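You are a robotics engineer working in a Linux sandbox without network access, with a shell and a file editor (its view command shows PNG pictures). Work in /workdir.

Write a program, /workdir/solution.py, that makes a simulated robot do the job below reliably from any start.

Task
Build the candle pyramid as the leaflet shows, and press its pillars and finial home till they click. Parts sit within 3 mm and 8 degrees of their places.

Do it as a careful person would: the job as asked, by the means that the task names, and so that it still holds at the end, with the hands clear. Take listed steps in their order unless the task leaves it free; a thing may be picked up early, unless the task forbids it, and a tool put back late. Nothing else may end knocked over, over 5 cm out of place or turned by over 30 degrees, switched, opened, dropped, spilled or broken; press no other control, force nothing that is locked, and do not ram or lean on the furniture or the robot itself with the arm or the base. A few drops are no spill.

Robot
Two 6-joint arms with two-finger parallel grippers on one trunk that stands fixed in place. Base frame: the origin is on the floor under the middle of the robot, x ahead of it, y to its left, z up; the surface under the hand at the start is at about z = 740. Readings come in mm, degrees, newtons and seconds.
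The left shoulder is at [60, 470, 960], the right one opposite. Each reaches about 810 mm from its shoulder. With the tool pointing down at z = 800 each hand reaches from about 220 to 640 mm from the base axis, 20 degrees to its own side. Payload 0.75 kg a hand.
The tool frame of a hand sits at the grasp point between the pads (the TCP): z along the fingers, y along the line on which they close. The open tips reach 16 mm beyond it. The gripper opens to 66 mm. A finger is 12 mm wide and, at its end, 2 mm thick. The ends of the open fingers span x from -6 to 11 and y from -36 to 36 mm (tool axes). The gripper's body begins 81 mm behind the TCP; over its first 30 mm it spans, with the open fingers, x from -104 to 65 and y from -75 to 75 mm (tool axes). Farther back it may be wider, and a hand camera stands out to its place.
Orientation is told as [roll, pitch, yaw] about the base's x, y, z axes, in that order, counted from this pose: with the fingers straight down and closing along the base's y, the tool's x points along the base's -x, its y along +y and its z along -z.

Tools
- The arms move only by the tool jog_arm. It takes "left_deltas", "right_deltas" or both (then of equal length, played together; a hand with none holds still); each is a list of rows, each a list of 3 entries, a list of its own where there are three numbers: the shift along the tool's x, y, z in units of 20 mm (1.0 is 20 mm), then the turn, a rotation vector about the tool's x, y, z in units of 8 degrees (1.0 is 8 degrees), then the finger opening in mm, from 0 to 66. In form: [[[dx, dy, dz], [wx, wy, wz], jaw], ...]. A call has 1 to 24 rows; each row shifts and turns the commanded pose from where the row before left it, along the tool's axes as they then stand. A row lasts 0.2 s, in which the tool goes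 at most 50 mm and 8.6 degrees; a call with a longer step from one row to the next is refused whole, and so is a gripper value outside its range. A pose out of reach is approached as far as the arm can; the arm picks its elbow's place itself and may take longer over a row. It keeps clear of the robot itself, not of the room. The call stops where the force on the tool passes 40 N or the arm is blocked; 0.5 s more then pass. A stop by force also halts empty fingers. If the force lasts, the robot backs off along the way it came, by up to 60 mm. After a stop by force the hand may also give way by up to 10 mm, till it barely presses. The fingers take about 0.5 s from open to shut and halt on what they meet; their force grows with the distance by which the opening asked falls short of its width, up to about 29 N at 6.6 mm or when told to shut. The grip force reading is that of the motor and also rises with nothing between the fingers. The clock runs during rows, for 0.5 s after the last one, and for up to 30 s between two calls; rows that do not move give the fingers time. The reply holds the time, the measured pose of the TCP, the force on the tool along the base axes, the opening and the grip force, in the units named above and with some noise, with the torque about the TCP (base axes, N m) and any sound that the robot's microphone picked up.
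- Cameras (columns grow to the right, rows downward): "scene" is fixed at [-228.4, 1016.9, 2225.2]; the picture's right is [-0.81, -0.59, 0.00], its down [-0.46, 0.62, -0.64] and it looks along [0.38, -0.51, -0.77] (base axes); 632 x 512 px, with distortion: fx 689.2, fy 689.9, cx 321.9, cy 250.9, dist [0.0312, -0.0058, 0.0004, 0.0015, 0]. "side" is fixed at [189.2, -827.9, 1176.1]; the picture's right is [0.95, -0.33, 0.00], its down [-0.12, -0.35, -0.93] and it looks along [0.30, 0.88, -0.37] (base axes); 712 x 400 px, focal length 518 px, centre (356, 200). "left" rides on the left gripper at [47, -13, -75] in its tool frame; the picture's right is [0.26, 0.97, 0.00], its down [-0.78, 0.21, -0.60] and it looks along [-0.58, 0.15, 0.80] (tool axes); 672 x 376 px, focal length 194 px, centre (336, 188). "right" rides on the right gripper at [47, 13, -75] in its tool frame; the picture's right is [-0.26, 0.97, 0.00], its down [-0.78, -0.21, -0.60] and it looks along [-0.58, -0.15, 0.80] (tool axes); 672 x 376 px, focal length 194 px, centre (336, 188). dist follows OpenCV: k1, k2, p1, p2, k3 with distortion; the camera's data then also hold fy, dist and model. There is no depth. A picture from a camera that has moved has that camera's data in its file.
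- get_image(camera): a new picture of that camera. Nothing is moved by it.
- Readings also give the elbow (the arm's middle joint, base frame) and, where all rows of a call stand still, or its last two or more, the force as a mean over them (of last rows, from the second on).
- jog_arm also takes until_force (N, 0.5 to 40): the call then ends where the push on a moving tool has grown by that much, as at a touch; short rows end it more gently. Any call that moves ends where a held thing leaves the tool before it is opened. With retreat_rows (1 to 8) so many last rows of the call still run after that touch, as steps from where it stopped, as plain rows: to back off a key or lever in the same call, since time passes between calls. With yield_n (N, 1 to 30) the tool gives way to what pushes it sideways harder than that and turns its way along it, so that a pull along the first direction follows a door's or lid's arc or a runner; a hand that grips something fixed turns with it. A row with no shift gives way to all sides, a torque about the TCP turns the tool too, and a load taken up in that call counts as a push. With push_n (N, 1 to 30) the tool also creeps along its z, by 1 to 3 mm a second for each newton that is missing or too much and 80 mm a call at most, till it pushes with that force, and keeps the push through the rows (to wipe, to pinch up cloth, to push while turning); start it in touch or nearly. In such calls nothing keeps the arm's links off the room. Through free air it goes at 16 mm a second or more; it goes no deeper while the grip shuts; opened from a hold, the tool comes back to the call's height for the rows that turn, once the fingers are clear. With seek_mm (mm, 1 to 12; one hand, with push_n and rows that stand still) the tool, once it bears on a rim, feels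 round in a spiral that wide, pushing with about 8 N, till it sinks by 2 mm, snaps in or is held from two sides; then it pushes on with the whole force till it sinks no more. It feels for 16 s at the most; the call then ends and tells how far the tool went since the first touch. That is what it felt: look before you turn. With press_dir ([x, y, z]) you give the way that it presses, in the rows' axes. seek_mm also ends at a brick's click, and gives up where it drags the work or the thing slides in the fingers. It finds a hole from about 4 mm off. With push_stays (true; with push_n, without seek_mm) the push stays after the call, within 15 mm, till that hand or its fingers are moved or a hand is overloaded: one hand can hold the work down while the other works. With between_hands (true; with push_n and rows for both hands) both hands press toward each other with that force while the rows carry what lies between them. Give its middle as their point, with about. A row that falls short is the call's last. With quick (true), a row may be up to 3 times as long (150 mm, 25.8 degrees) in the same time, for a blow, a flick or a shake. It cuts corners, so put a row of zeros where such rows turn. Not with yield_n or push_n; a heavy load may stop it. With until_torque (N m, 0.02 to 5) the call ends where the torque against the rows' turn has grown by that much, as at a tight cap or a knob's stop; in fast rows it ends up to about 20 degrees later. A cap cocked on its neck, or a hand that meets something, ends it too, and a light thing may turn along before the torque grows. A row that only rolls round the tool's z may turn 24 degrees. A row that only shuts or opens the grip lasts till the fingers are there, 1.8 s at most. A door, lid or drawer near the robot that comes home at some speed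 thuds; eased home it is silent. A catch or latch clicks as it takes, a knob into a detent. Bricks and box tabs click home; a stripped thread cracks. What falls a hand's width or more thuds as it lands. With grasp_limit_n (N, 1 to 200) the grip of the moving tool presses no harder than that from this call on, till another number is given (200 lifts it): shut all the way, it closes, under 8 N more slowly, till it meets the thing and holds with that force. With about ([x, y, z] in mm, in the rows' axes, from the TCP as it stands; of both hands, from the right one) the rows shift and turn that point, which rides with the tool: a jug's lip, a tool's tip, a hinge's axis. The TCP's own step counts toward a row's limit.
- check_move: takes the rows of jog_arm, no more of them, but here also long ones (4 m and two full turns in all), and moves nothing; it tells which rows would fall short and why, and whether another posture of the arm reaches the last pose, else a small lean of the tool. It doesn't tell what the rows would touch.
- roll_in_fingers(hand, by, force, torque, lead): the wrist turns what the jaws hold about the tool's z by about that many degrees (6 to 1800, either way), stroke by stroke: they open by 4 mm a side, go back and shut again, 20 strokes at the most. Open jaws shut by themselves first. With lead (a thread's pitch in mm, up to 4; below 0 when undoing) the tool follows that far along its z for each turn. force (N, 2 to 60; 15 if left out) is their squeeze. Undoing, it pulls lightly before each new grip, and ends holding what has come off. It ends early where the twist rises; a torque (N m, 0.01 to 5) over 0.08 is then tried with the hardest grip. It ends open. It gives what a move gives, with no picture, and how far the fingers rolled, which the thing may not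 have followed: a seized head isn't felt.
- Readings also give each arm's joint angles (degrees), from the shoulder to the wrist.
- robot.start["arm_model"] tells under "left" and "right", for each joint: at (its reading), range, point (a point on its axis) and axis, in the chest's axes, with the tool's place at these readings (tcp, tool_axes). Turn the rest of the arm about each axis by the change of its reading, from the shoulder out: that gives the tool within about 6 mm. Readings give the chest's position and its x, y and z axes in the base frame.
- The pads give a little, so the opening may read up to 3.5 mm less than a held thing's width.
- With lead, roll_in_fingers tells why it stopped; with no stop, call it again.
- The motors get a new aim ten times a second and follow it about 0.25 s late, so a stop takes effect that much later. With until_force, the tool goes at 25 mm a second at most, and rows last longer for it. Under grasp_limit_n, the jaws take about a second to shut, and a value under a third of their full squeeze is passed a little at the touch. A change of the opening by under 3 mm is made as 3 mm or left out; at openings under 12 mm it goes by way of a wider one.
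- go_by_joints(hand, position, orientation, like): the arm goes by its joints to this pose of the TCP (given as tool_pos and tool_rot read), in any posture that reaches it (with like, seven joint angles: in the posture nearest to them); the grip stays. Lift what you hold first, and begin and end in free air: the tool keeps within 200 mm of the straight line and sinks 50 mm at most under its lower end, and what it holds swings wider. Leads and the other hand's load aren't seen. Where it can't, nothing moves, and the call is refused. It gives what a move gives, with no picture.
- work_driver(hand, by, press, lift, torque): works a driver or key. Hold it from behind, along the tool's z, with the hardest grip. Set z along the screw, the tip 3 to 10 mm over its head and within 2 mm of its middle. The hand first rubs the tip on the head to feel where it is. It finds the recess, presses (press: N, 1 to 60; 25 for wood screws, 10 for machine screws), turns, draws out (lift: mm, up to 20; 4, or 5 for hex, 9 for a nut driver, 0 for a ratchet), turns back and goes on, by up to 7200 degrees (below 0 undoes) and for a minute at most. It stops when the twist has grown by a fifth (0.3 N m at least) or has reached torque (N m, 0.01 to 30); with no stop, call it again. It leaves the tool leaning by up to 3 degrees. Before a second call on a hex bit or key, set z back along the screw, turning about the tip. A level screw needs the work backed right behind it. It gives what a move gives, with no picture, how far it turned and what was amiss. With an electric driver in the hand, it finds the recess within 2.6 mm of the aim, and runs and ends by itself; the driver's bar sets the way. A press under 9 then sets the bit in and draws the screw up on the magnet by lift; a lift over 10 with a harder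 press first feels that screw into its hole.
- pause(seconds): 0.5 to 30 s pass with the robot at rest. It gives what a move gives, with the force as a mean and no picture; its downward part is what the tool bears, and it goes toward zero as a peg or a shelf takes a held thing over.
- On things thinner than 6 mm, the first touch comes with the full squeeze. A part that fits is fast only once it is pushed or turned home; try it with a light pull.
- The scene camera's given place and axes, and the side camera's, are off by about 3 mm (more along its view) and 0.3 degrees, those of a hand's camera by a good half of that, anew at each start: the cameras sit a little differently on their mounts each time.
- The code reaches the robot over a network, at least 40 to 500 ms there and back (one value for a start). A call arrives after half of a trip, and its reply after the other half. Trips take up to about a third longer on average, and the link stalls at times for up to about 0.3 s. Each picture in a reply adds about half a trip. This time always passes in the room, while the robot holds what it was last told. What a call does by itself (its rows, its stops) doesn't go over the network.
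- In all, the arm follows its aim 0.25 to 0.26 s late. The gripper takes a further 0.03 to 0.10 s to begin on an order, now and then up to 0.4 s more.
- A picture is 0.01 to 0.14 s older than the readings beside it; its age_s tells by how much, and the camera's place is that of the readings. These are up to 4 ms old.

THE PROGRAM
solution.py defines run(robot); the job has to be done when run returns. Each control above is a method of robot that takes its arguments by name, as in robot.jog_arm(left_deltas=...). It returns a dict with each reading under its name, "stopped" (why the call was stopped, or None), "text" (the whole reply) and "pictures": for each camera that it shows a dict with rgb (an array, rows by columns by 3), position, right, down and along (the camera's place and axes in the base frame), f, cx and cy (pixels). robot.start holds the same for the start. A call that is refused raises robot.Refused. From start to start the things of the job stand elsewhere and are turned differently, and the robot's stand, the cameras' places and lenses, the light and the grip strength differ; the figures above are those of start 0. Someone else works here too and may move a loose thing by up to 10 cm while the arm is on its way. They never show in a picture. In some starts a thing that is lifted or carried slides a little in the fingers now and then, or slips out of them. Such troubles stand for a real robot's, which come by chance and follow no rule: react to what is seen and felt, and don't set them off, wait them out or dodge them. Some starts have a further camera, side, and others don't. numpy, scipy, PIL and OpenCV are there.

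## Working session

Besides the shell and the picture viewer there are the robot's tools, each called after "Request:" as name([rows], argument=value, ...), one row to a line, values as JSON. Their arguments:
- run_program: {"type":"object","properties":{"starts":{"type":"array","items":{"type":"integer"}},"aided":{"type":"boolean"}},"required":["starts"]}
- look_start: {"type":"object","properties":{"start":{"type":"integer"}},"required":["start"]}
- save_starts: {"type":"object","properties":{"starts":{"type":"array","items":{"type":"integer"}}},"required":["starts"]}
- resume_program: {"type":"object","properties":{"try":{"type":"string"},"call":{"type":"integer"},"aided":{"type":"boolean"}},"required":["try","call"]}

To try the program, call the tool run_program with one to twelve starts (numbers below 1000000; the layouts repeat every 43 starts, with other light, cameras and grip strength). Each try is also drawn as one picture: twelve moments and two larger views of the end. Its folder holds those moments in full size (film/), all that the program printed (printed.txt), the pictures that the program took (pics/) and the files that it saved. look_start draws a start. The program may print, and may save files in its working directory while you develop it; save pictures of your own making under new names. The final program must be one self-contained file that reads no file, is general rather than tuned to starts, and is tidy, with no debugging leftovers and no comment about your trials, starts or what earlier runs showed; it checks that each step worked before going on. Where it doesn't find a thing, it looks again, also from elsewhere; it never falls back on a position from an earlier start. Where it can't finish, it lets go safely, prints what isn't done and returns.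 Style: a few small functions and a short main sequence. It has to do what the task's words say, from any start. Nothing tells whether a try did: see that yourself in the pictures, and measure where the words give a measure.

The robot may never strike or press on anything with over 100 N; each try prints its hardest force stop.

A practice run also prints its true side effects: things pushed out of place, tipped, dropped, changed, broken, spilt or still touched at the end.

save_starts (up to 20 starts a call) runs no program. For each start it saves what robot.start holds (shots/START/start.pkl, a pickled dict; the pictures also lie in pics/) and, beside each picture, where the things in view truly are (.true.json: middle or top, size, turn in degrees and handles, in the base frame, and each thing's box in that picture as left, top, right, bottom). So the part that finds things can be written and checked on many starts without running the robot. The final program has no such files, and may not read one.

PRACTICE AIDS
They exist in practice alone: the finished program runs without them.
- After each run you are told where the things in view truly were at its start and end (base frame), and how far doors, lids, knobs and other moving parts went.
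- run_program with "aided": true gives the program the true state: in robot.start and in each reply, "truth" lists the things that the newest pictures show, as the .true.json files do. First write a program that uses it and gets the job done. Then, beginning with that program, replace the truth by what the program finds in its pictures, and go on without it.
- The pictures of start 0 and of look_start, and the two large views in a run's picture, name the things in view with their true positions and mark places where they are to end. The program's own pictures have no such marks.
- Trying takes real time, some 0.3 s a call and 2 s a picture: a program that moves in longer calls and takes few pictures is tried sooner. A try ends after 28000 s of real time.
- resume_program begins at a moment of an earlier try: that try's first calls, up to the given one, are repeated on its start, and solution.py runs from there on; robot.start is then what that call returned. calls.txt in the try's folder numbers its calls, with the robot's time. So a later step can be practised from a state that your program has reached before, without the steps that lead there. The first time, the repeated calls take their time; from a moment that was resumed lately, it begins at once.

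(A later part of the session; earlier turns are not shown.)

```bash
cd /workdir; cat src/p5_arm.py src/p6_fit.py
```

```text
# ---------------------------------------------------------------- arms

SHOULDERS = {"left": (60, 470, 960), "right": (60, -470, 960)}
JOINT_SIGNS = {"left": (-1, 1, 1, -1, 1, -1), "right": (1, 1, 1, 1, 1, 1)}
JOINT_LOW = np.array([-175, -104, 2, -175, -105, -175])
JOINT_HIGH = np.array([175, 70, 178, 175, 126, 175])
JOINT_AXES = (2, 1, 1, 0, 1, 0)
UPPER_ARM, FOREARM, HAND = (60, 0, 300), 300, 199.7
ARM_MODEL_ERROR = (0.25, 0.25, 0.25, 0.07, 0.07, 0.07)


def joint_frames(q):
    """The frames of the six joints and of the tool, seen from the shoulder."""
    links = (turn("z", q[0]), turn("y", q[1]), shift(*UPPER_ARM) @ turn("y", q[2] - 90),
             shift(FOREARM) @ turn("x", q[3]), turn("y", q[4]), turn("x", q[5]), shift(HAND) @ turn("y", 90))
    return list(itertools.accumulate(links, np.matmul))


def joint_jacobian(q):
    """The tool's step (mm and degrees) per degree of each joint."""
    *frames, tool = joint_frames(q)
    axes = np.array([F[:3, k] for F, k in zip(frames, JOINT_AXES)])
    levers = tool[:3, 3] - np.array(frames)[:, :3, 3]
    return np.c_[np.radians(np.cross(axes, levers)), axes].T


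def joint_solutions(T):
    """Joints for tool poses seen from the shoulder, for both bends of the wrist (nan: out of reach)."""
    x, y, z = np.moveaxis(T[..., :3, 3] - HAND * T[..., :3, 2], -1, 0)
    upper, offset = math.hypot(*UPPER_ARM), math.atan2(UPPER_ARM[0], UPPER_ARM[2])
    waist, reach = np.arctan2(y, x), np.sqrt(x * x + y * y + z * z)
    with np.errstate(invalid="ignore"):
        lift = np.arccos((upper ** 2 + reach ** 2 - FOREARM ** 2) / (2 * upper * reach))
        elbow = np.arccos((reach ** 2 - upper ** 2 - FOREARM ** 2) / (2 * upper * FOREARM)) + offset
    shoulder = np.arctan2(np.hypot(x, y), z) - lift - offset
    slope = shoulder + elbow
    along = np.stack([np.cos(waist) * np.sin(slope), np.sin(waist) * np.sin(slope), np.cos(slope)], -1)
    across = np.stack([-np.sin(waist), np.cos(waist), 0 * waist], -1)
    M = np.stack([along, across, np.cross(along, across)], -2) @ T[..., :3, :3]
    arm = [waist, shoulder, elbow]
    wrists = [[np.arctan2(s * M[..., 1, 2], -s * M[..., 2, 2]), s * np.arccos(np.clip(M[..., 0, 2], -1, 1)),
               np.arctan2(s * M[..., 0, 1], -s * M[..., 0, 0])] for s in (1, -1)]
    return np.degrees(np.stack([np.stack(arm + wrist, -1) for wrist in wrists], -2))


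def nearest_solution(solutions, near):
    return solutions[np.abs(solutions - near).sum(1).argmin()]


def friction_band(q):
    """Middle and half width of the band by which the motors' aim leads the joints (degrees)."""
    _, _, elbow, wrist, pitch, _, tool = joint_frames(q)
    levers = np.array([elbow[:3, 3], wrist[:3, 3] - elbow[:3, 3], 80 * tool[:3, 2]])
    loads = np.cross(UP, levers) / 100
    shoulder_load, elbow_load = np.array([[1, 0.8, 0.3], [0, 0.8, 0.3]]) @ loads @ elbow[:3, 1]
    middle = [0, -0.27 * shoulder_load, -0.15 * elbow_load, -0.6 * loads[2] @ wrist[:3, 0], 0, 0]
    return np.array(middle), np.array([0.14, 0.19 * max(shoulder_load, 1.5), 0.42, 0.1, 0.22, 0.07])


def rows_between(poses, openings):
    """The rows of jog_arm that lead through these tool poses."""
    steps = [step_between(np.eye(4), inverse(A) @ B) for A, B in zip(poses, poses[1:])]
    return [[(s[:3] / 20).tolist(), (s[3:] / 8).tolist(), float(w)] for s, w in zip(steps, openings)]


class Linkage(Node):
    """The six joints, whose unknowns are the offsets of their readings."""

    def __init__(self, parent):
        super().__init__(np.eye(4), parent)
        self.q, self.offsets = np.zeros(6), np.zeros(6)

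    def spread(self):
        return self.parent.spread() @ joint_jacobian(self.q + self.offsets)

    def correct(self, step):
        self.offsets = self.offsets + step
        self.local = joint_frames(self.q + self.offsets)[-1]


class Arm:
    """An arm with its gripper and camera. Joint values are readings; poses are estimates of the true ones."""

    def __init__(self, robot, side, belief):
        self.robot, self.side, self.belief = robot, side, belief
        self.stand = belief.reset(Node(shift(*SHOULDERS[side])), (5, 5, 5, 0.4, 0.4, 0.4))
        self.linkage = belief.reset(Linkage(self.stand), (0.7, 0.5, 0.5, 3, 3, 3))
        self.tool = belief.reset(Node(np.eye(4), self.linkage), ARM_MODEL_ERROR)
        self.mounts = [inverse(self.read_pose(robot.start)) @ camera_pose(robot.start["pictures"][side])]
        self.camera = belief.reset(Node(self.mounts[0], self.tool), (1.3, 1.3, 1.3, 0.2, 0.2, 0.2))
        self.fingers = [Body(kind, np.eye(4), self.tool) for kind in ("finger", "other finger")]
        self.read(robot.start)
        self.opening, self.gain, self.held = 66.0, None, None
        self.heading, self.trim = np.zeros(6), np.zeros((2, 6))
        self.aim = self.q + friction_band(self.q)[0]

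    @property
    def q(self):
        return self.linkage.q

    def read_pose(self, reply):
        spin = Rotation.from_euler("xyz", reply[self.side + "_tool_rot"], degrees=True).as_matrix()
        return pose(reply[self.side + "_tool_pos"], spin * [-1, 1, -1])

    def read(self, reply):
        self.width, self.force = reply[self.side + "_width"], np.array(reply[self.side + "_contact_force"])
        for finger, sign in zip(self.fingers, (1, -1)):
            finger.local = shift(0, sign * self.width / 2)
        self.reading = self.read_pose(reply)
        self.take_pose(self.reading, np.delete(reply[self.side + "_joint angles"], 2) * JOINT_SIGNS[self.side])

    def take_pose(self, T, near):
        self.assume(nearest_solution(joint_solutions(inverse(shift(*SHOULDERS[self.side])) @ T), near))

    def assume(self, q):
        self.belief.fade(self.tool, math.exp(-(np.linalg.norm(q - self.q) + 1) / 25), ARM_MODEL_ERROR)
        self.linkage.q = q
        self.linkage.correct(np.zeros(6))

    def pose_at(self, q):
        return self.stand.T @ joint_frames(q + self.linkage.offsets)[-1] @ self.tool.local

    def solutions(self, T):
        return joint_solutions(inverse(self.stand.T) @ T @ inverse(self.tool.local)) - self.linkage.offsets

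    def joints_for(self, T, near=None):
        return nearest_solution(self.solutions(T), self.q if near is None else near)

    def lead(self, q):
        """By how much the aim has to lead the joints, given the way in which each last moved."""
        middle, half = friction_band(q)
        return middle + self.heading * half + np.where(self.heading > 0, *self.trim)

    def follow(self, path, speed=230.0, free=True, **stops):
        """Go through joint waypoints at about this speed (mm/s), allowing for the joints' friction."""
        aims, points = [self.aim], [self.q, *path]
            self.heading = np.where(np.abs(b - a) > 0.012, np.sign(b - a), self.heading)
            aims += [a + self.lead(a), b + self.lead(b)]
        reply = self.jog(paced(aims, speed), **stops)
        if free and not reply["stopped"]:
            self.trim += np.clip(points[-1] - self.q, -0.3, 0.3) * np.where(self.heading > 0, [[0.35], [0.2]], [[0.2], [0.35]])
        return reply

    def jog(self, aims, **options):
        """Send the motors through these aims, one row each."""
        for k in range(0, len(aims), 24):
            poses = [joint_frames(q)[-1] for q in [self.aim, *aims[k:k + 24]]]
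            rows = rows_between(poses, [self.opening] * 24)
            reply = self.robot.jog_arm(**{self.side + "_deltas": rows}, **options)
            self.aim = aims[k:k + 24][-1]
            self.read(reply)
            if reply["stopped"] or "out of reach" in reply["text"]:
                self.aim = self.q + friction_band(self.q)[0]
                break
        return reply

    def set_opening(self, opening, rows=2):
        self.opening = opening
        return self.jog([self.aim] * rows)

    def picture(self):
        picture = self.robot.get_image(camera=self.side)["pictures"][self.side]
        self.mounts.append(inverse(self.reading) @ camera_pose(picture))
        mount = nudged(self.mounts[0], np.mean([step_between(self.mounts[0], M) for M in self.mounts], 0))
        self.take_pose(camera_pose(picture) @ inverse(mount), self.q)
        return picture


def paced(points, speed):
    """Joint values, one per row, along straight joint paths through the points, with a soft start and end."""
    dense = np.vstack([points[0]] + [np.linspace(a, b, 2 + int(np.abs(b - a).max() / 6))[1:]
                                     for a, b in zip(points, points[1:])])
    poses = [joint_frames(q)[-1] for q in dense]
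    steps = np.array([step_between(A, B) for A, B in zip(poses, poses[1:])])
    effort = np.max([np.linalg.norm(steps[:, :3], axis=1) / (0.2 * speed), np.linalg.norm(steps[:, 3:], axis=1) / 7.8,
                     np.abs(np.diff(dense, axis=0)).max(1) / 12], 0)
    ends = np.r_[0, np.cumsum(effort + 1e-6)]
    count = math.ceil(ends[-1] + 1)
    shares = np.r_[0.5, np.ones(count - 2), 0.5]
    at = np.cumsum(shares) / shares.sum() * ends[-1]
    return list(np.array([np.interp(at, ends, column) for column in dense.T]).T)


# ---------------------------------------------------------------- fitting the model to pictures

def normal_equations(J, miss, trust, sigma, body, depth):
    """Information on a body's step from its edges, capped by what its shape's errors allow."""
    weight = trust / np.maximum(sigma, 0.9) ** 2
    H, g = (J.T * weight) @ J, (J.T * weight) @ miss
    error = 0.08 + 0.0006 * depth + 0.001 * body.shape.radius
    cap = np.linalg.inv(np.eye(6) + H * np.repeat([error, math.degrees(error / body.shape.radius)], 3) ** 2)
    return cap @ H, cap @ g


def usable_edges(view, bodies, wanted):
    """The wanted bodies' edges; of the fingers only the ends, whose shape is known well."""
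    edges = Edges(view, bodies, [bodies.index(body) for body in wanted])
    for body in wanted:
        if body.kind.endswith("finger"):
            edges.keep((edges.body != bodies.index(body)) | (apply(inverse(body.T), edges.points)[:, 2] > -22))
    return edges


def refine(belief, view, camera, bodies, wanted):
    """Correct all estimated poses till the wanted bodies' edges match the view."""
    total, H = np.zeros(len(belief.P)), 0 * belief.P
    for shrink in (1.0, 0.45, 0.2, 0.09, 0.04):
        view.T = camera.T
        edges = usable_edges(view, bodies, wanted)
        sigma, groups = np.zeros(len(edges.uv)), []
        for i in np.unique(edges.body):
            body, rows = bodies[i], edges.body == i
            G = belief.sensitivity(body, body.middle) - belief.sensitivity(camera, body.middle)
            J = edges.jacobian(view, body.middle)[rows]
            sigma[rows] = np.clip(1.3 * shrink * np.sqrt((J @ (G @ belief.P @ G.T) * J).sum(1).mean()), 0.8, 16)
            groups.append((body, rows, G, J, edges.depth[rows].mean()))
        if not groups:
            return
        offset, strength = edges.evidence(view, np.maximum(sigma / 3, 1))
        step = np.zeros(len(total))
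        for narrow in (1.0, 0.8, 0.65, 0.5):
            H, g = 0 * belief.P, 0 * total
            for body, rows, G, J, depth in groups:
                width = np.maximum(narrow * sigma[rows], 0.7)
                miss, trust = soft_match(offset[rows], strength[rows], J @ (G @ step), width)
                A, b = normal_equations(J, miss, trust, width, body, depth)
                H, g = H + G.T @ A @ G, g + G.T @ b
            step += np.linalg.solve(np.eye(len(g)) + belief.P @ H, belief.P @ g - total - step)
        belief.correct(step)
        total += step
        if sigma.max() < 1.2 and shrink < 1:
            break
    P = np.linalg.solve(np.eye(len(H)) + belief.P @ H, belief.P)
    belief.P, view.T = (P + P.T) / 2, camera.T


def matches(view, bodies, wanted):
    """For each wanted body: how many edge points should be visible, and the share that the view bears out."""
    edges = usable_edges(view, bodies, wanted)
    if not len(edges.uv):
        return {body: (0, 0.0) for body in wanted}
    trust = soft_match(*edges.evidence(view), np.zeros(len(edges.uv)), 0.8)[1]
    rows = {body: edges.body == bodies.index(body) for body in wanted}
    return {body: (own.sum(), trust[own].sum() / max(own.sum(), 1)) for body, own in rows.items()}


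def fit_alone(body, views, others, sigmas=(3.0, 1.6, 0.9)):
    """Fit one body to several views whose poses are taken as true; returns the share of edges borne out."""
    prior = np.diag(1 / np.array([3, 3, 1.5, 5, 5, 7]) ** 2)
    for sigma in sigmas:
        edges = [(Edges(view, [body] + others + view.hand, [0]), view) for view in views]
        parts = [(*e.evidence(view), e.jacobian(view, body.middle)) for e, view in edges if len(e.uv)]
        if not parts:
            return 0.0
        offset, strength, J = (np.concatenate(column) for column in zip(*parts))
        step = np.zeros(6)
        for width in np.geomspace(sigma, max(sigma / 2, 0.7), 5):
            miss, trust = soft_match(offset, strength, J @ step, width)
            step += np.linalg.solve((J.T * trust) @ J + prior, (J.T * trust) @ miss - prior @ step)
        body.local = nudged(body.local @ shift(*body.shape.middle), step) @ shift(*-body.shape.middle)
    return trust.sum() / (len(trust) + 10)


# ---------------------------------------------------------------- searching the table

SUPPORTS = {"left board": 8.0, "right board": 8.0, "base": DISC}
CELL, LEVEL = 4.0, 7.0
SEARCH_AREA = (200, 740, -660, 640)
RESTS = {
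    "base": [UP], "left board": [UP], "right board": [UP], "leaflet": [UP],
    "turntable": [UP, (0.38, 0, 0.92)], "hub": [UP], "yoke": [UP],
    "fir": [UP, (1, 0, -0.14)], "toadstool": [UP, (1, 0, 0.21)], "snowman": [UP, (1, 0, -0.1)],
    "finial": [UP, (1, 0, 0)], "candle": [UP, (1, 0, 0)], "pillar": [(1, 0, 0)], "spindle": [(1, 0, 0.09)],
    "vane": [(0.16, 0.99, 0), (0, 0.83, -0.55), (0.16, -0.99, 0.02), (0, -0.83, 0.55)],
}
YAWS = {"base": range(0, 180, 10), "turntable": range(0, 120, 10), "hub": range(0, 60, 10),
        "left board": range(-15, 16, 3), "right board": range(-15, 16, 3), "leaflet": range(-15, 16, 3)}


def floor_heights(bodies, xy):
    """The height of the table, a board or the base's disc at these places."""
    heights = np.full(len(xy), TABLE_Z)
    for body in bodies:
        if body.kind in SUPPORTS:
            probes = apply(inverse(body.T), np.c_[xy, np.full(len(xy), TABLE_Z + 4)])
            heights[body.shape.gaps(probes, 1) < 0] = TABLE_Z + SUPPORTS[body.kind]
    return heights


def resting_poses(kind):
    """The poses in which a thing may rest on the plane z = 0, with its middle over the origin."""
    shape, poses = SHAPES[kind], []
    for up in RESTS[kind]:
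        T = pose(np.zeros(3), Rotation.align_vectors([UP], [up])[0].as_matrix())
        T = shift(*-apply(T, shape.middle)[:2], -apply(T, shape.vertices)[:, 2].min()) @ T
        upright = np.array_equal(up, UP)
        yaws = YAWS[kind] if upright and kind in YAWS else [0] if upright and kind != "yoke" else range(0, 360, 10)
        poses += [turn("z", yaw) @ T for yaw in yaws]
    return poses


class Sweep:
    """For a grid of points over the table: how clearly the views show each colour there, unexplained."""

    def __init__(self, views, bodies, area=SEARCH_AREA, levels=9):
        self.xy = np.moveaxis(np.mgrid[area[0]:area[1]:CELL, area[2]:area[3]:CELL], 0, -1)
        self.size = self.xy.shape[:2]
        self.floor = floor_heights(bodies, self.xy.reshape(-1, 2))
        ground = np.c_[self.xy.reshape(-1, 2), self.floor].astype(np.float32)
        self.news, weights = np.zeros((levels, len(ground), BLACK + 1), np.float32), np.full((levels, len(ground)), 0.3)
        for view in views:
            fit = COLOUR_FIT[view.code.ravel()]
            expected = np.take_along_axis(fit, view.paint(bodies).reshape(-1, 1), 1)
            news, free = fit - expected, view.paint(view.hand).ravel() == TABLE
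            news[:, TABLE] = expected[:, 0]
            for level in range(levels):
                points = apply(inverse(view.T), ground + UP * LEVEL * (level + 0.5))
                uv = view.pixels(points)
                seen = np.flatnonzero(view.inside(uv) & (points[:, 2] > 20))
                pixel = np.round(uv[seen]).astype(int) @ [1, view.size[0]]
                weight = free[pixel] * np.minimum(300 ** 2 / (points[seen] ** 2).sum(1), 1.5)
                self.news[level, seen] += news[pixel] * weight[:, None].astype(np.float32)
                weights[level, seen] += weight
        self.news /= weights[..., None]

    def erase(self, body):
        """Take the evidence around a body as explained."""
        cells = np.round((apply(body.T, body.shape.skin(CELL)[0])[:, :2] - self.xy[0, 0]) / CELL).astype(int)
        taken = np.zeros(self.size, np.uint8)
        taken[tuple(np.clip(cells, 0, np.array(self.size) - 1).T)] = 1
        self.news[:, cv2.dilate(taken, np.ones((3, 3))).ravel() > 0, TABLE + 1:] = 0

    def table_outline(self):
        """The convex outline of the area in which the views show the table and the known bodies."""
        known = cv2.blur(self.news[0, :, TABLE].reshape(self.size), (5, 5)) > 0.55
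        _, labels, stats, _ = cv2.connectedComponentsWithStats(known.astype(np.uint8))
        return cv2.convexHull(self.xy[labels == 1 + stats[1:, cv2.CC_STAT_AREA].argmax()].astype(np.float32))[:, 0]

    def guesses(self, kind, count, allowed=True):
        """The best few resting poses of a thing, with its middle over an allowed cell."""
        shape = SHAPES[kind]
        points, colours = shape.skin(shape.radius / 9)
        used, colours = np.unique(colours, return_inverse=True)
        news = self.news[..., used].reshape(len(self.news), *self.size, -1)
        width = int(min(np.median(np.ptp(shape.vertices, axis=0)), 60) / CELL) | 1
        around = np.array([cv2.blur(np.maximum(level, 0), (2 * width + 1,) * 2) for level in news])
        news = (news - 0.6 * around.reshape(news.shape)).reshape(len(news), -1, len(used))
        main = news[..., np.bincount(colours).argmax()].max(0).reshape(self.size)
        cells = np.argsort(-cv2.blur(main, (int(shape.radius / CELL) | 1,) * 2).ravel() * allowed)[:1500]
        found = []
        for T in resting_poses(kind):
            at = apply(T, points)
            pick = np.flatnonzero(at[:, 2] < LEVEL * len(news))
            pick = pick[::len(pick) // 90 + 1]
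            index = cells[:, None] + np.round(at[pick, :2] / CELL).astype(int) @ [self.size[1], 1]
            score = news[(at[pick, 2] / LEVEL).astype(int), index % len(self.floor), colours[pick]].mean(1)
            found += [(score[k], cells[k], T) for k in np.argsort(-score)[:count * 4]]
        best = []
        for _, cell, T in sorted(found, key=lambda guess: -guess[0])[:300]:
            T = shift(*self.xy.reshape(-1, 2)[cell], self.floor[cell]) @ T
            if len(best) < count and not any(alike(kind, T, other) for other in best):
                best.append(T)
        return best


def depth_inside(outline, xy):
    """How far points lie inside a convex outline."""
    inward = unit(np.roll(outline, -1, 0) - outline)[:, ::-1] * [-1, 1]
    return (xy @ inward.T - (inward * outline).sum(1)).min(-1)


def alike(kind, A, B):
    """Whether two poses of a thing are so close that a fit would bring them together."""
    shape = SHAPES[kind]
    apart = np.linalg.norm(apply(A, shape.middle) - apply(B, shape.middle))
    axes = (0, 2) if kind == "vane" else (2,)
    return apart < 8 + shape.radius / 4 and all(angle_between(A[:3, k], B[:3, k]) < 28 for k in axes)


def best_views(views, point, count):
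    """The views that show a point best."""
    def worth(view):
        around = view.project(point + 12 * np.vstack([np.eye(3), -np.eye(3)]))
        free = view.inside(around, 4) & (view.cast(around, view.hand)[1] < 0)
        return free.mean() / np.linalg.norm(point - view.T[:3, 3]) * (apply(inverse(view.T), point)[2] > 0)
    ranked = sorted(((worth(view), k) for k, view in enumerate(views)), reverse=True)
    return [views[k] for value, k in ranked[:count] if value > 0.3 * ranked[0][0]]


def colour_share(body, views, others):
    """The share of a body's visible surface that has its colour, where the other bodies don't account for that."""
    points = apply(body.T, body.shape.skin(body.shape.radius / 10)[0])
    total, count = 0.0, 5
    for view in views:
        uv = view.project(points)
        uv = uv[view.inside(uv)]
        _, owner, colour, _ = view.cast(uv, [body] + others + view.hand)
        uv, colour = uv[owner == 0], colour[owner == 0]
        total += (view.agreement(uv, colour) - 0.7 * view.agreement(uv, view.cast(uv, others)[2])).sum()
        count += len(uv)
    return total / count


def best_fit(kind, guesses, views, others):
    """Fit each guessed pose to the views; returns the best body and its score."""
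    best = (None, -1.0)
    for T in guesses:
        body = Body(kind, T)
        chosen = best_views(views, body.middle, 4)
        score = fit_alone(body, chosen, others)
        score = math.sqrt(score * max(colour_share(body, chosen, others), 0))
        best = max(best, (body, score), key=lambda fit: fit[1])
    return best
```

```bash
cd /workdir; cat lib.py rec.py solution.py; cat /tmp/t1.py /tmp/t2.py /tmp/t6.py; cat traincol.py; cat vt.py
```

```text
import re,math,numpy as np,cv2,json,os,itertools,functools,glob
from scipy.spatial.transform import Rotation
cv2.setNumThreads(1)
G=globals()
def src(n): return open(os.environ.get('SRC','/workdir/src')+'/'+n).read()
def _ex(n): exec(compile(src(n).replace('~','') if n.endswith('txt') else src(n),'/workdir/src/'+n,'exec'),G)
for n in ('p1_geo.py','p2_shapes.py','p3_parts.txt'): _ex(n)
SOLIDS['other finger']=mirrored(SOLIDS['finger'])
SHAPES={k:Shape(v) for k,v in SOLIDS.items()}
PIXEL_OFFSET=0.5
RGB=np.array([(150,172,150),(85,45,25),(205,175,105),(205,195,150),(200,195,188),(160,30,25),(25,80,35),(170,120,30),(45,30,15),(22,22,20)],float)
LIGHTNESS=np.log(RGB.mean(1))
COLOURS=json.load(open('/workdir/colours.json'))
for n in sorted(os.listdir(os.environ.get('SRC','/workdir/src'))):
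    if n>'p3z' and n.endswith('.py'): _ex(n)
COLOUR_FIT=colour_table()
import pickle,time,os,sys
class Rec:
    """records every call to log.pk"""
    def __init__(s,robot):
        s.robot=robot;s.start=robot.start;s.Refused=robot.Refused;s.f=open('log.pk','wb');s.n=0;s.t=robot.start.get('t',0);s.t0=time.time();s.put(dict(name='start',reply=dict(robot.start)))
        s.out=open('out.txt','w')
    def put(s,x): pickle.dump(x,s.f);s.f.flush()
    def pr(s,*a): print('[%d %.0f %.0f]'%(s.n,s.t,time.time()-s.t0),*a,file=s.out,flush=True)
    def note(s,**k): s.put(dict(name='note',n=s.n,**k))
    def __getattr__(s,name):
        def call(**k):
            try: r=getattr(s.robot,name)(**k)
            except s.Refused as e:
                s.pr('REFUSED',name,e);s.put(dict(name=name,args=k,refused=str(e)));raise
            s.n+=1;s.t=r.get('t',s.t);s.put(dict(name=name,args=k,reply=dict(r),n=s.n))
            x=[l for l in r['text'].split('\n') if not l.startswith(('left_','right_','chest','t:','left joints','right joints'))]
            if name!='get_image' and (x or r['stopped']): s.pr('>>',r['stopped'],*x)
            return r
        return call
def records(run):
    f=open(f'/workdir/runs/{run}/log.pk','rb')
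    while 1:
        try: yield pickle.load(f)
        except (EOFError,pickle.UnpicklingError): return
import sys; sys.path.insert(0,'/workdir')
from lib import *
from rec import Rec
np.set_printoptions(precision=2,suppress=True,linewidth=200)
SURVEY=[(370,155,945,-15,-10),(330,165,945,-30,0),(500,240,945,-100,-35),(550,430,950,-105,-20),(385,570,945,-90,25),(315,550,945,-65,50)]
def run(robot):
    R=Rec(robot);B=Belief();arms={h:Arm(R,h,B) for h in SHOULDERS};start=int(os.getcwd().split('start')[-1]);rng=np.random.default_rng(start)
    def go(a,q,**k):
        h0=a.heading.copy();q0=a.q.copy();a.follow([q],**k);R.note(what='go',side=a.side,q0=q0,want=q,got=a.q.copy(),aim=a.aim.copy(),heading=a.heading.copy(),trim=a.trim.copy())
        R.pr(a.side,step_between(a.pose_at(q),a.tool.T),a.q-q,a.heading)
    for h,sg in (('right',-1),('left',1)):
        a=arms[h]
        if h=='right': go(arms['left'],arms['left'].joints_for(tool_pose(330,260,1000,-30,0)))
        for x,y,z,hd,t in SURVEY:
            go(a,a.joints_for(tool_pose(x,sg*y,z,sg*hd,t)));a.picture()
        if start<12:
            for k in range(3):
                p=np.array([rng.uniform(380,450),sg*rng.uniform(60,200),rng.uniform(930,950)]);T=tool_pose(*p,-sg*rng.uniform(20,70),rng.uniform(10,30))
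                go(a,a.joints_for(shift(0,0,30)@T))
                for dz in (12,12,3,3,3,-8):
                    if dz==3: T=shift(*rng.normal(size=2)*.5)@T
                    go(a,a.joints_for(shift(0,0,dz)@T),speed=80)
                    if k==0 and dz==3: q=a.q.copy();a.set_opening(66,3);R.pr('creep',a.q-q)
            go(a,a.joints_for(tool_pose(315,sg*550,960,-65*sg,30)))
    print('ok',R.t)
import sys; sys.path.insert(0,'/workdir')
from vt import *
from rec import records
import time
np.set_printoptions(precision=2,suppress=True,linewidth=200)
def survey_data(run):
    out=[];last=None
    for r in records(run):
        if r['name']=='start': st=r['reply']
        if r['name']=='jog_arm': last=r['reply']
        if r['name']=='get_image':
            (h,p),=r['reply']['pictures'].items();out.append((h,last,p))
    return st,out[:12]
class Fake:
    def get_image(s,camera): return dict(pictures={camera:s.pic})
if __name__=='__main__':
  for s in (1,4,5,7,11,18,21,22,35,37):
    st,S=survey_data(f'009_start{s}');R=Fake();R.start=st;B=Belief();arms={h:Arm(R,h,B) for h in SHOULDERS};V=[];t0=time.time()
    for h in arms: arms[h].gain=table_gain([p for k,_,p in S if k==h])
    for h,r,p in S:
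        a=arms[h];a.read(r);v=View(p,a.gain);v.hand=[Body(f.kind,f.T) for f in a.fingers];V.append(v)
    sw=Sweep(V,[],levels=4);t1=time.time();tb={b.kind:b for b in truth_bodies(s)};o=[]
    for k in ('right board','left board','base','leaflet'):
        g=sw.guesses(k,2);o.append('%s %.2f/%.2f %s'%(k[0],g[0][0],g[-1][0],step_between(tb[k].T if k in tb else np.eye(4),g[0][1])[[0,1,5]].round()))
    print(s,arms['left'].gain,arms['right'].gain,*o,'%.1f %.1f'%(t1-t0,time.time()-t1))
from t1 import *
def calibrate(s,run=None,verbose=False):
    st,S=survey_data(run or f'009_start{s}');R=Fake();R.start=st;B=Belief();arms={h:Arm(R,h,B) for h in SHOULDERS};V=[];t0=time.time()
    for h in arms: arms[h].gain=table_gain([p for k,_,p in S if k==h])
    for h,r,p in S:
        a=arms[h];a.read(r);R.pic=p;a.picture();v=View(p,a.gain);v.hand=[Body(f.kind,f.T) for f in a.fingers];v.q=a.q;v.arm=a;V.append(v)
    bodies=[]
    for k,area in (('right board',(200,740,-660,0)),('left board',(200,740,0,640))):
        T=Sweep([v for v in V if v.arm.side in k],[],area,3).guesses(k,1)[0];bodies.append(B.reset(Body(k,T),(20,20,.05,.02,.02,5)))
    rb,lb=bodies
    for k,p,T in [('candle',rb,shift(*a)) for a in CANDLE_STANDS]+[('pillar',rb,shift(*a)) for a in PILLAR_STANDS]+[('spindle',rb,shift(*SPINDLE_STAND)),('yoke',lb,shift(0,0,8))]:
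        bodies.append(B.reset(Body(k,T,p),(.4,.4,.1,.7,.7,.5)))
    for v in V:
        a=v.arm;a.assume(v.q);own=rb if a.side=='right' else lb
        refine(B,v,a.camera,bodies+a.fingers,[b for b in bodies if own in b.lineage()]+a.fingers)
        if verbose:print(a.side,a.linkage.offsets,np.sqrt(np.diag(B.P)[a.linkage.slot]),[(b.kind[:3],int(n),round(float(m),2)) for b,(n,m) in matches(v,bodies+a.fingers,bodies+a.fingers).items() if n])
    for v in V:
        a=v.arm;a.assume(v.q);v.T=a.camera.T;v.hand=[Body(f.kind,f.T) for f in a.fingers]
    return B,arms,V,bodies
if __name__=='__main__':
  for s in eval(sys.argv[1]):
    t0=time.time();B,arms,V,bodies=calibrate(s,verbose=len(sys.argv)>2);t1=time.time()-t0;tb={b.kind:b for b in truth_bodies(s)}
    print(s,'%.1fs'%t1,np.array([matches(v,bodies+v.hand,bodies[:2])[bodies[v.arm.side=='left']][1] for v in V]),[step_between(tb[b.kind].T,b.T)[[0,1,5]].round(1).tolist() for b in bodies[:2]])
    for a in arms.values():print('   ',a.linkage.offsets,step_between(shift(*SHOULDERS[a.side]),a.stand.T),step_between(a.mounts[0],a.camera.local))
from t2 import *
def detect(s,run=None):
    B,arms,V,bodies=calibrate(s,run);t0=time.time();log=[]
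    VL=[v for v in V if v.arm.side=='left'];outline=Sweep(V,bodies,(100,900,-900,900),1).table_outline();sw=Sweep(VL,bodies,(200,800,-300,340),4)
    b,sc=best_fit('base',[T@turn('z',a) for T in sw.guesses('base',1,depth_inside(outline,sw.xy.reshape(-1,2))>90) for a in (0,45,90,135)],VL,bodies);log.append('base %.2f'%sc)
    T=flat(*b.T[:2,3],740,bearing(b.T[:3,0]));bodies.append(B.reset(Body('base',T),(10,10,.05,.02,.02,3)))
    for v in V[::-1]:
        a=v.arm;a.assume(v.q);own=bodies[a.side=='left']
        refine(B,v,a.camera,bodies+a.fingers,[b for b in bodies if own not in b.lineage()])
    for v in V:
        a=v.arm;a.assume(v.q);v.T=a.camera.T;v.hand=[Body(f.kind,f.T) for f in a.fingers]
    b,sc=best_fit('leaflet',Sweep(V,bodies,(560,920,-350,400),9).guesses('leaflet',1),V,bodies);bodies.append(b);log.append('leaf %.2f %s'%(sc,step_between(np.eye(4),b.T).round(1)))
    n=0;pass
    for S in VANE_STANDS:
        T=bodies[1].T@S;b,sc=best_fit('vane',[T],V,bodies);d=step_between(T,b.T)
        if sc>.45 and np.abs(d).max()<5: bodies.append(b);n+=1
    sw=Sweep(V,bodies);xy=sw.xy.reshape(-1,2);ok=(depth_inside(outline,xy)>5)&(apply(inverse([b for b in bodies if b.kind=='leaflet'][0].T),np.c_[xy,0*xy[:,0]+740])[:,0]<0);log.append('\n   ')
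    for k in ['turntable','hub','fir','toadstool','snowman','finial']+['vane']*(6-n):
        g=sw.guesses(k,6 if k=='vane' else 3,ok);b,sc=best_fit(k,g,V,bodies);b.sc=sc;bodies.append(b);sw.erase(b)
        tr=[x for x in truth(s) if x['name'].endswith(k)];e=min([np.linalg.norm(x['centre'][:2]-b.middle[:2]) for x in tr]+[99])
        log.append('%s %.2f e%.0f'%(k[:4],sc,e)+(' %s'%b.T[2,:3].round(2) if k=='vane' else ' t%.0f'%angle_between(b.T[:3,2],UP)))
    print(s,'%.1fs'%(time.time()-t0),*log)
    return B,arms,V,bodies
def sheet(V,bodies,B2,size=130):
    ims=[]
    for b in B2:
        for v in (best_views(V,b.middle,3)*3)[:3]:
            E=Edges(v,bodies+v.hand,[bodies.index(b)]);c=v.project(b.middle);r=max(12,1.15*b.shape.radius*v.f/apply(inverse(v.T),b.middle)[2]);k=size/(2*r)
            M=np.array([[k,0,size/2-k*c[0]],[0,k,size/2-k*c[1]]]);im=cv2.warpAffine(np.clip(v.rgb[...,::-1],0,255).astype('u1'),M,(size,size),flags=cv2.INTER_CUBIC)
            for u in E.uv@M[:,:2].T+M[:,2]: cv2.circle(im,(int(u[0]*8),int(u[1]*8)),5,(255,120,0),-1,cv2.LINE_AA,3)
            ims.append(im)
    return ims
if __name__=='__main__':
    ims=[]
    for s in eval(sys.argv[1]):
        B,arms,V,bodies=detect(s);ims+=sheet(V,bodies,[b for b in bodies if b.kind=='finial' or b.kind=='vane' and b.T[2,2]<.99])
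    cv2.imwrite('/workdir/v/a.png',grid(ims,12))
from vt import *
D=pickle.load(open('/workdir/coldata.pkl','rb'));REF=np.array([175,185,162.]);gain={}
for m in set(d[0] for d in D):
    t=np.concatenate([d[1][d[2]==TABLE] for d in D if d[0]==m])
    if len(t)<50: gain[m]=np.ones(3);continue
    b=t.sum(1);gain[m]=REF/np.median(t[(b>np.percentile(b,60))&(b<np.percentile(b,90))],0)
pickle.dump(gain,open('/workdir/gain.pkl','wb'))
rgb=np.concatenate([np.minimum(d[1]*gain[d[0]],255) for d in D]);c=np.concatenate([d[2] for d in D]);edge=np.concatenate([d[3] for d in D]);F=colour_features(rgb);rng=np.random.default_rng(0);out=[]
for k,name in enumerate('TABLE BOARD WOOD BLADE WHITE RED GREEN BRASS HOLE BLACK'.split()):
    f=F[c==k];f=f[rng.permutation(len(f))[:30000]];K=3 if k in(WOOD,BOARD,TABLE,RED) else 2
    q=np.quantile(f[:,0],np.linspace(.08,.7,K));mu=np.array([np.median(f[np.abs(f[:,0]-a)<.08],0) for a in q]);C=np.array([np.diag([.06,.01,.02])]*K);pi=np.ones(K)/K
    for it in range(25):
        m2=np.array([np.einsum('ni,ij,nj->n',f-mu[j],np.linalg.inv(C[j]),f-mu[j]) for j in range(K)]).T
        p=pi*np.linalg.det(C)**-.5*(1+m2/6)**-4.5;r=p/(p.sum(1,keepdims=True)+.15);u=9/(6+m2);w=r*u
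        mu=(w.T@f)/w.sum(0)[:,None];pi=r.sum(0)/r.sum()*.5+.5/K
        C=np.array([((f-mu[j])*w[:,j:j+1]).T@(f-mu[j])/r[:,j].sum()+np.diag([.01,.0003,.0005]) for j in range(K)])
    for j in range(K):
        g=np.exp(mu[j,0]-(mu[j,1]+mu[j,2])/3);print(name,(c==k).sum(),np.round(pi[j],2),np.round(np.array([g*np.exp(mu[j,1]),g,g*np.exp(mu[j,2])])-10),np.round(np.sqrt(np.diag(C[j])),2))
        out.append((k,np.round(mu[j],2).tolist(),np.round(np.linalg.cholesky(np.linalg.inv(C[j])),1).tolist()))
json.dump(out,open('/workdir/colours.json','w'))
import lib;lib.COLOURS=out;T=colour_table();l=np.minimum(rgb,255).astype(int)//4;code=(l[:,0]*64+l[:,1])*64+l[:,2]
print(np.round([T[code[c==k]].mean(0) for k in range(10)],2))
from lib import *
from tools import *
import kin
def fingers(tool,w): return [Body('finger',tool@shift(0,w/2)),Body('other finger',tool@shift(0,-w/2))]
def toolpose(r,h): return pose(*kin.pose(r,h))
def flat(x,y,z,yaw): return shift(x,y,z)@turn('z',yaw)
def truth_bodies(s):
    t=truth(s);B=[]
    get=lambda n:[x for x in t if x['name']==n]
    c=get('pyramid candle');yaw=c[0]['yaw']+90;m=np.mean([x['centre'] for x in c],0)
    R=flat(m[0],m[1],748,yaw);B.append(Body('right board',R))
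    for a in CANDLE_STANDS:B.append(Body('candle',R@shift(*a)))
    for a in PILLAR_STANDS:B.append(Body('pillar',R@shift(*a)))
    B.append(Body('spindle',R@shift(*SPINDLE_STAND)))
    y=get('yoke')[0];Lb=flat(*y['centre'][:2],748,y['yaw']);B.append(Body('left board',Lb));B.append(Body('yoke',Lb@shift(0,0,8)))
    for n,k in (('pyramid base','base'),('turntable','turntable'),('wooden fir','fir'),('toadstool','toadstool'),('snowman','snowman'),('rotor hub','hub')):
        for x in get(n):
            if x['tilt']<3:B.append(Body(k,flat(*x['centre'][:2],x['foot_top_z'][0],x['yaw'])))
    for k,x in enumerate(get('vane')):
        if x['tilt']<4 and abs(x['centre'][2]-766)<2:B.append(Body('vane',Lb@VANE_STANDS[k]))
    return B
def overlay(view,E,k=3,box=None,col=None,gamma=.7):
    im=(255*(np.clip(view.rgb[...,::-1],0,255)/255)**gamma).astype('u1');im=up(im,k)
    for i,(u,v) in enumerate(E.uv):
        c=(255,255,0) if col is None else (255*float(col[i]),255*float(col[i]),255*float(1-col[i]))
        cv2.circle(im,(int(((u+.5)*k-.5)*8),int(((v+.5)*k-.5)*8)),7,c,-1,cv2.LINE_AA,3)
    im=im[::-1,::-1]
    if box is not None: im=im[int(box[0]*k):int(box[1]*k),int(box[2]*k):int(box[3]*k)]
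    return np.ascontiguousarray(im)
def coarse(view,B,want,rng=22):
    E=Edges(view,B,want);m=E.colour[:,0]!=E.colour[:,1];E.keep(m&(E.colour!=BLACK).all(1))
    if len(E.uv)<30: return 0
    E.keep(np.arange(len(E.uv))%max(1,len(E.uv)//350)==0)
    P=np.concatenate([E.uv-2*E.across,E.uv+2*E.across]);C=np.r_[E.colour[:,0],E.colour[:,1]]
    d=np.c_[(P-view.centre)/view.f,np.ones(len(P))];n=len(E.uv)
    c=np.zeros(3)
    for st,r in ((.8,(7,7,3)),(.3,(3,3,4))):
        g=np.mgrid[-r[0]:r[0]+1,-r[1]:r[1]+1,-r[2]:r[2]+1].reshape(3,-1).T*[st,st,st*1.6]+c
        Rm=Rotation.from_rotvec(g,degrees=True).as_matrix()
        uv=view.pixels(np.einsum('ni,kij->knj',d,Rm)*100);a=view.agreement(uv,C)
        sc=(a[:,:n]*a[:,n:]).mean(1)-0.0005*(g**2).sum(1);c=g[sc.argmax()]
    view.T=view.T@pose(np.zeros(3),Rotation.from_rotvec(c,degrees=True).as_matrix())
    return sc.max()
def fitcam(view,B,want,prior=(8,8,8,3,3,3),passes=(3,1.5,.8)):
    T0=view.T.copy();W=np.diag(1/np.array(prior,float)**2)
    for s0 in passes:
        E=Edges(view,B,want);E.keep((E.colour!=BLACK).all(1))
        if len(E.uv)<10: return None
        off,st=E.evidence(view);J=-E.jacobian(view,view.T[:3,3]);d=np.zeros(6);d0=step_between(T0,view.T)
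        for sg in np.geomspace(s0,max(s0/2.5,.6),6):
            miss,w=soft_match(off,st,J@d,sg);H=(J*w[:,None]).T@J
            d+=np.linalg.solve(H+W,(J*w[:,None]).T@miss-W@(d+d0))
        view.T=nudged(view.T,d)
    return E,w,miss,H
def fitbody(views,occ,b,prior=(8,8,4,15,15,15),passes=(5,3,1.5,.8)):
    T0=b.T.copy();W=np.diag(5/np.array(prior,float)**2)
    for s0 in passes:
        c=apply(b.T,b.shape.middle);Es=[Edges(v,[b]+o,[0]) for v,o in zip(views,occ)]
        Z=[(*E.evidence(v),E.jacobian(v,c)) for E,v in zip(Es,views) if len(E.uv)]
        if not Z:return 0,0
        off,st,J=(np.concatenate(z) for z in zip(*Z));d=np.zeros(6)
        for sg in np.geomspace(s0,max(s0/2.5,.6),5):
            miss,w=soft_match(off,st,J@d,sg);H=(J*w[:,None]).T@J;d+=np.linalg.solve(H+W,(J*w[:,None]).T@miss-W@d)
        b.T=nudged(b.T@shift(*b.shape.middle),d)@shift(*-b.shape.middle)
    return w.mean(),len(w)
```

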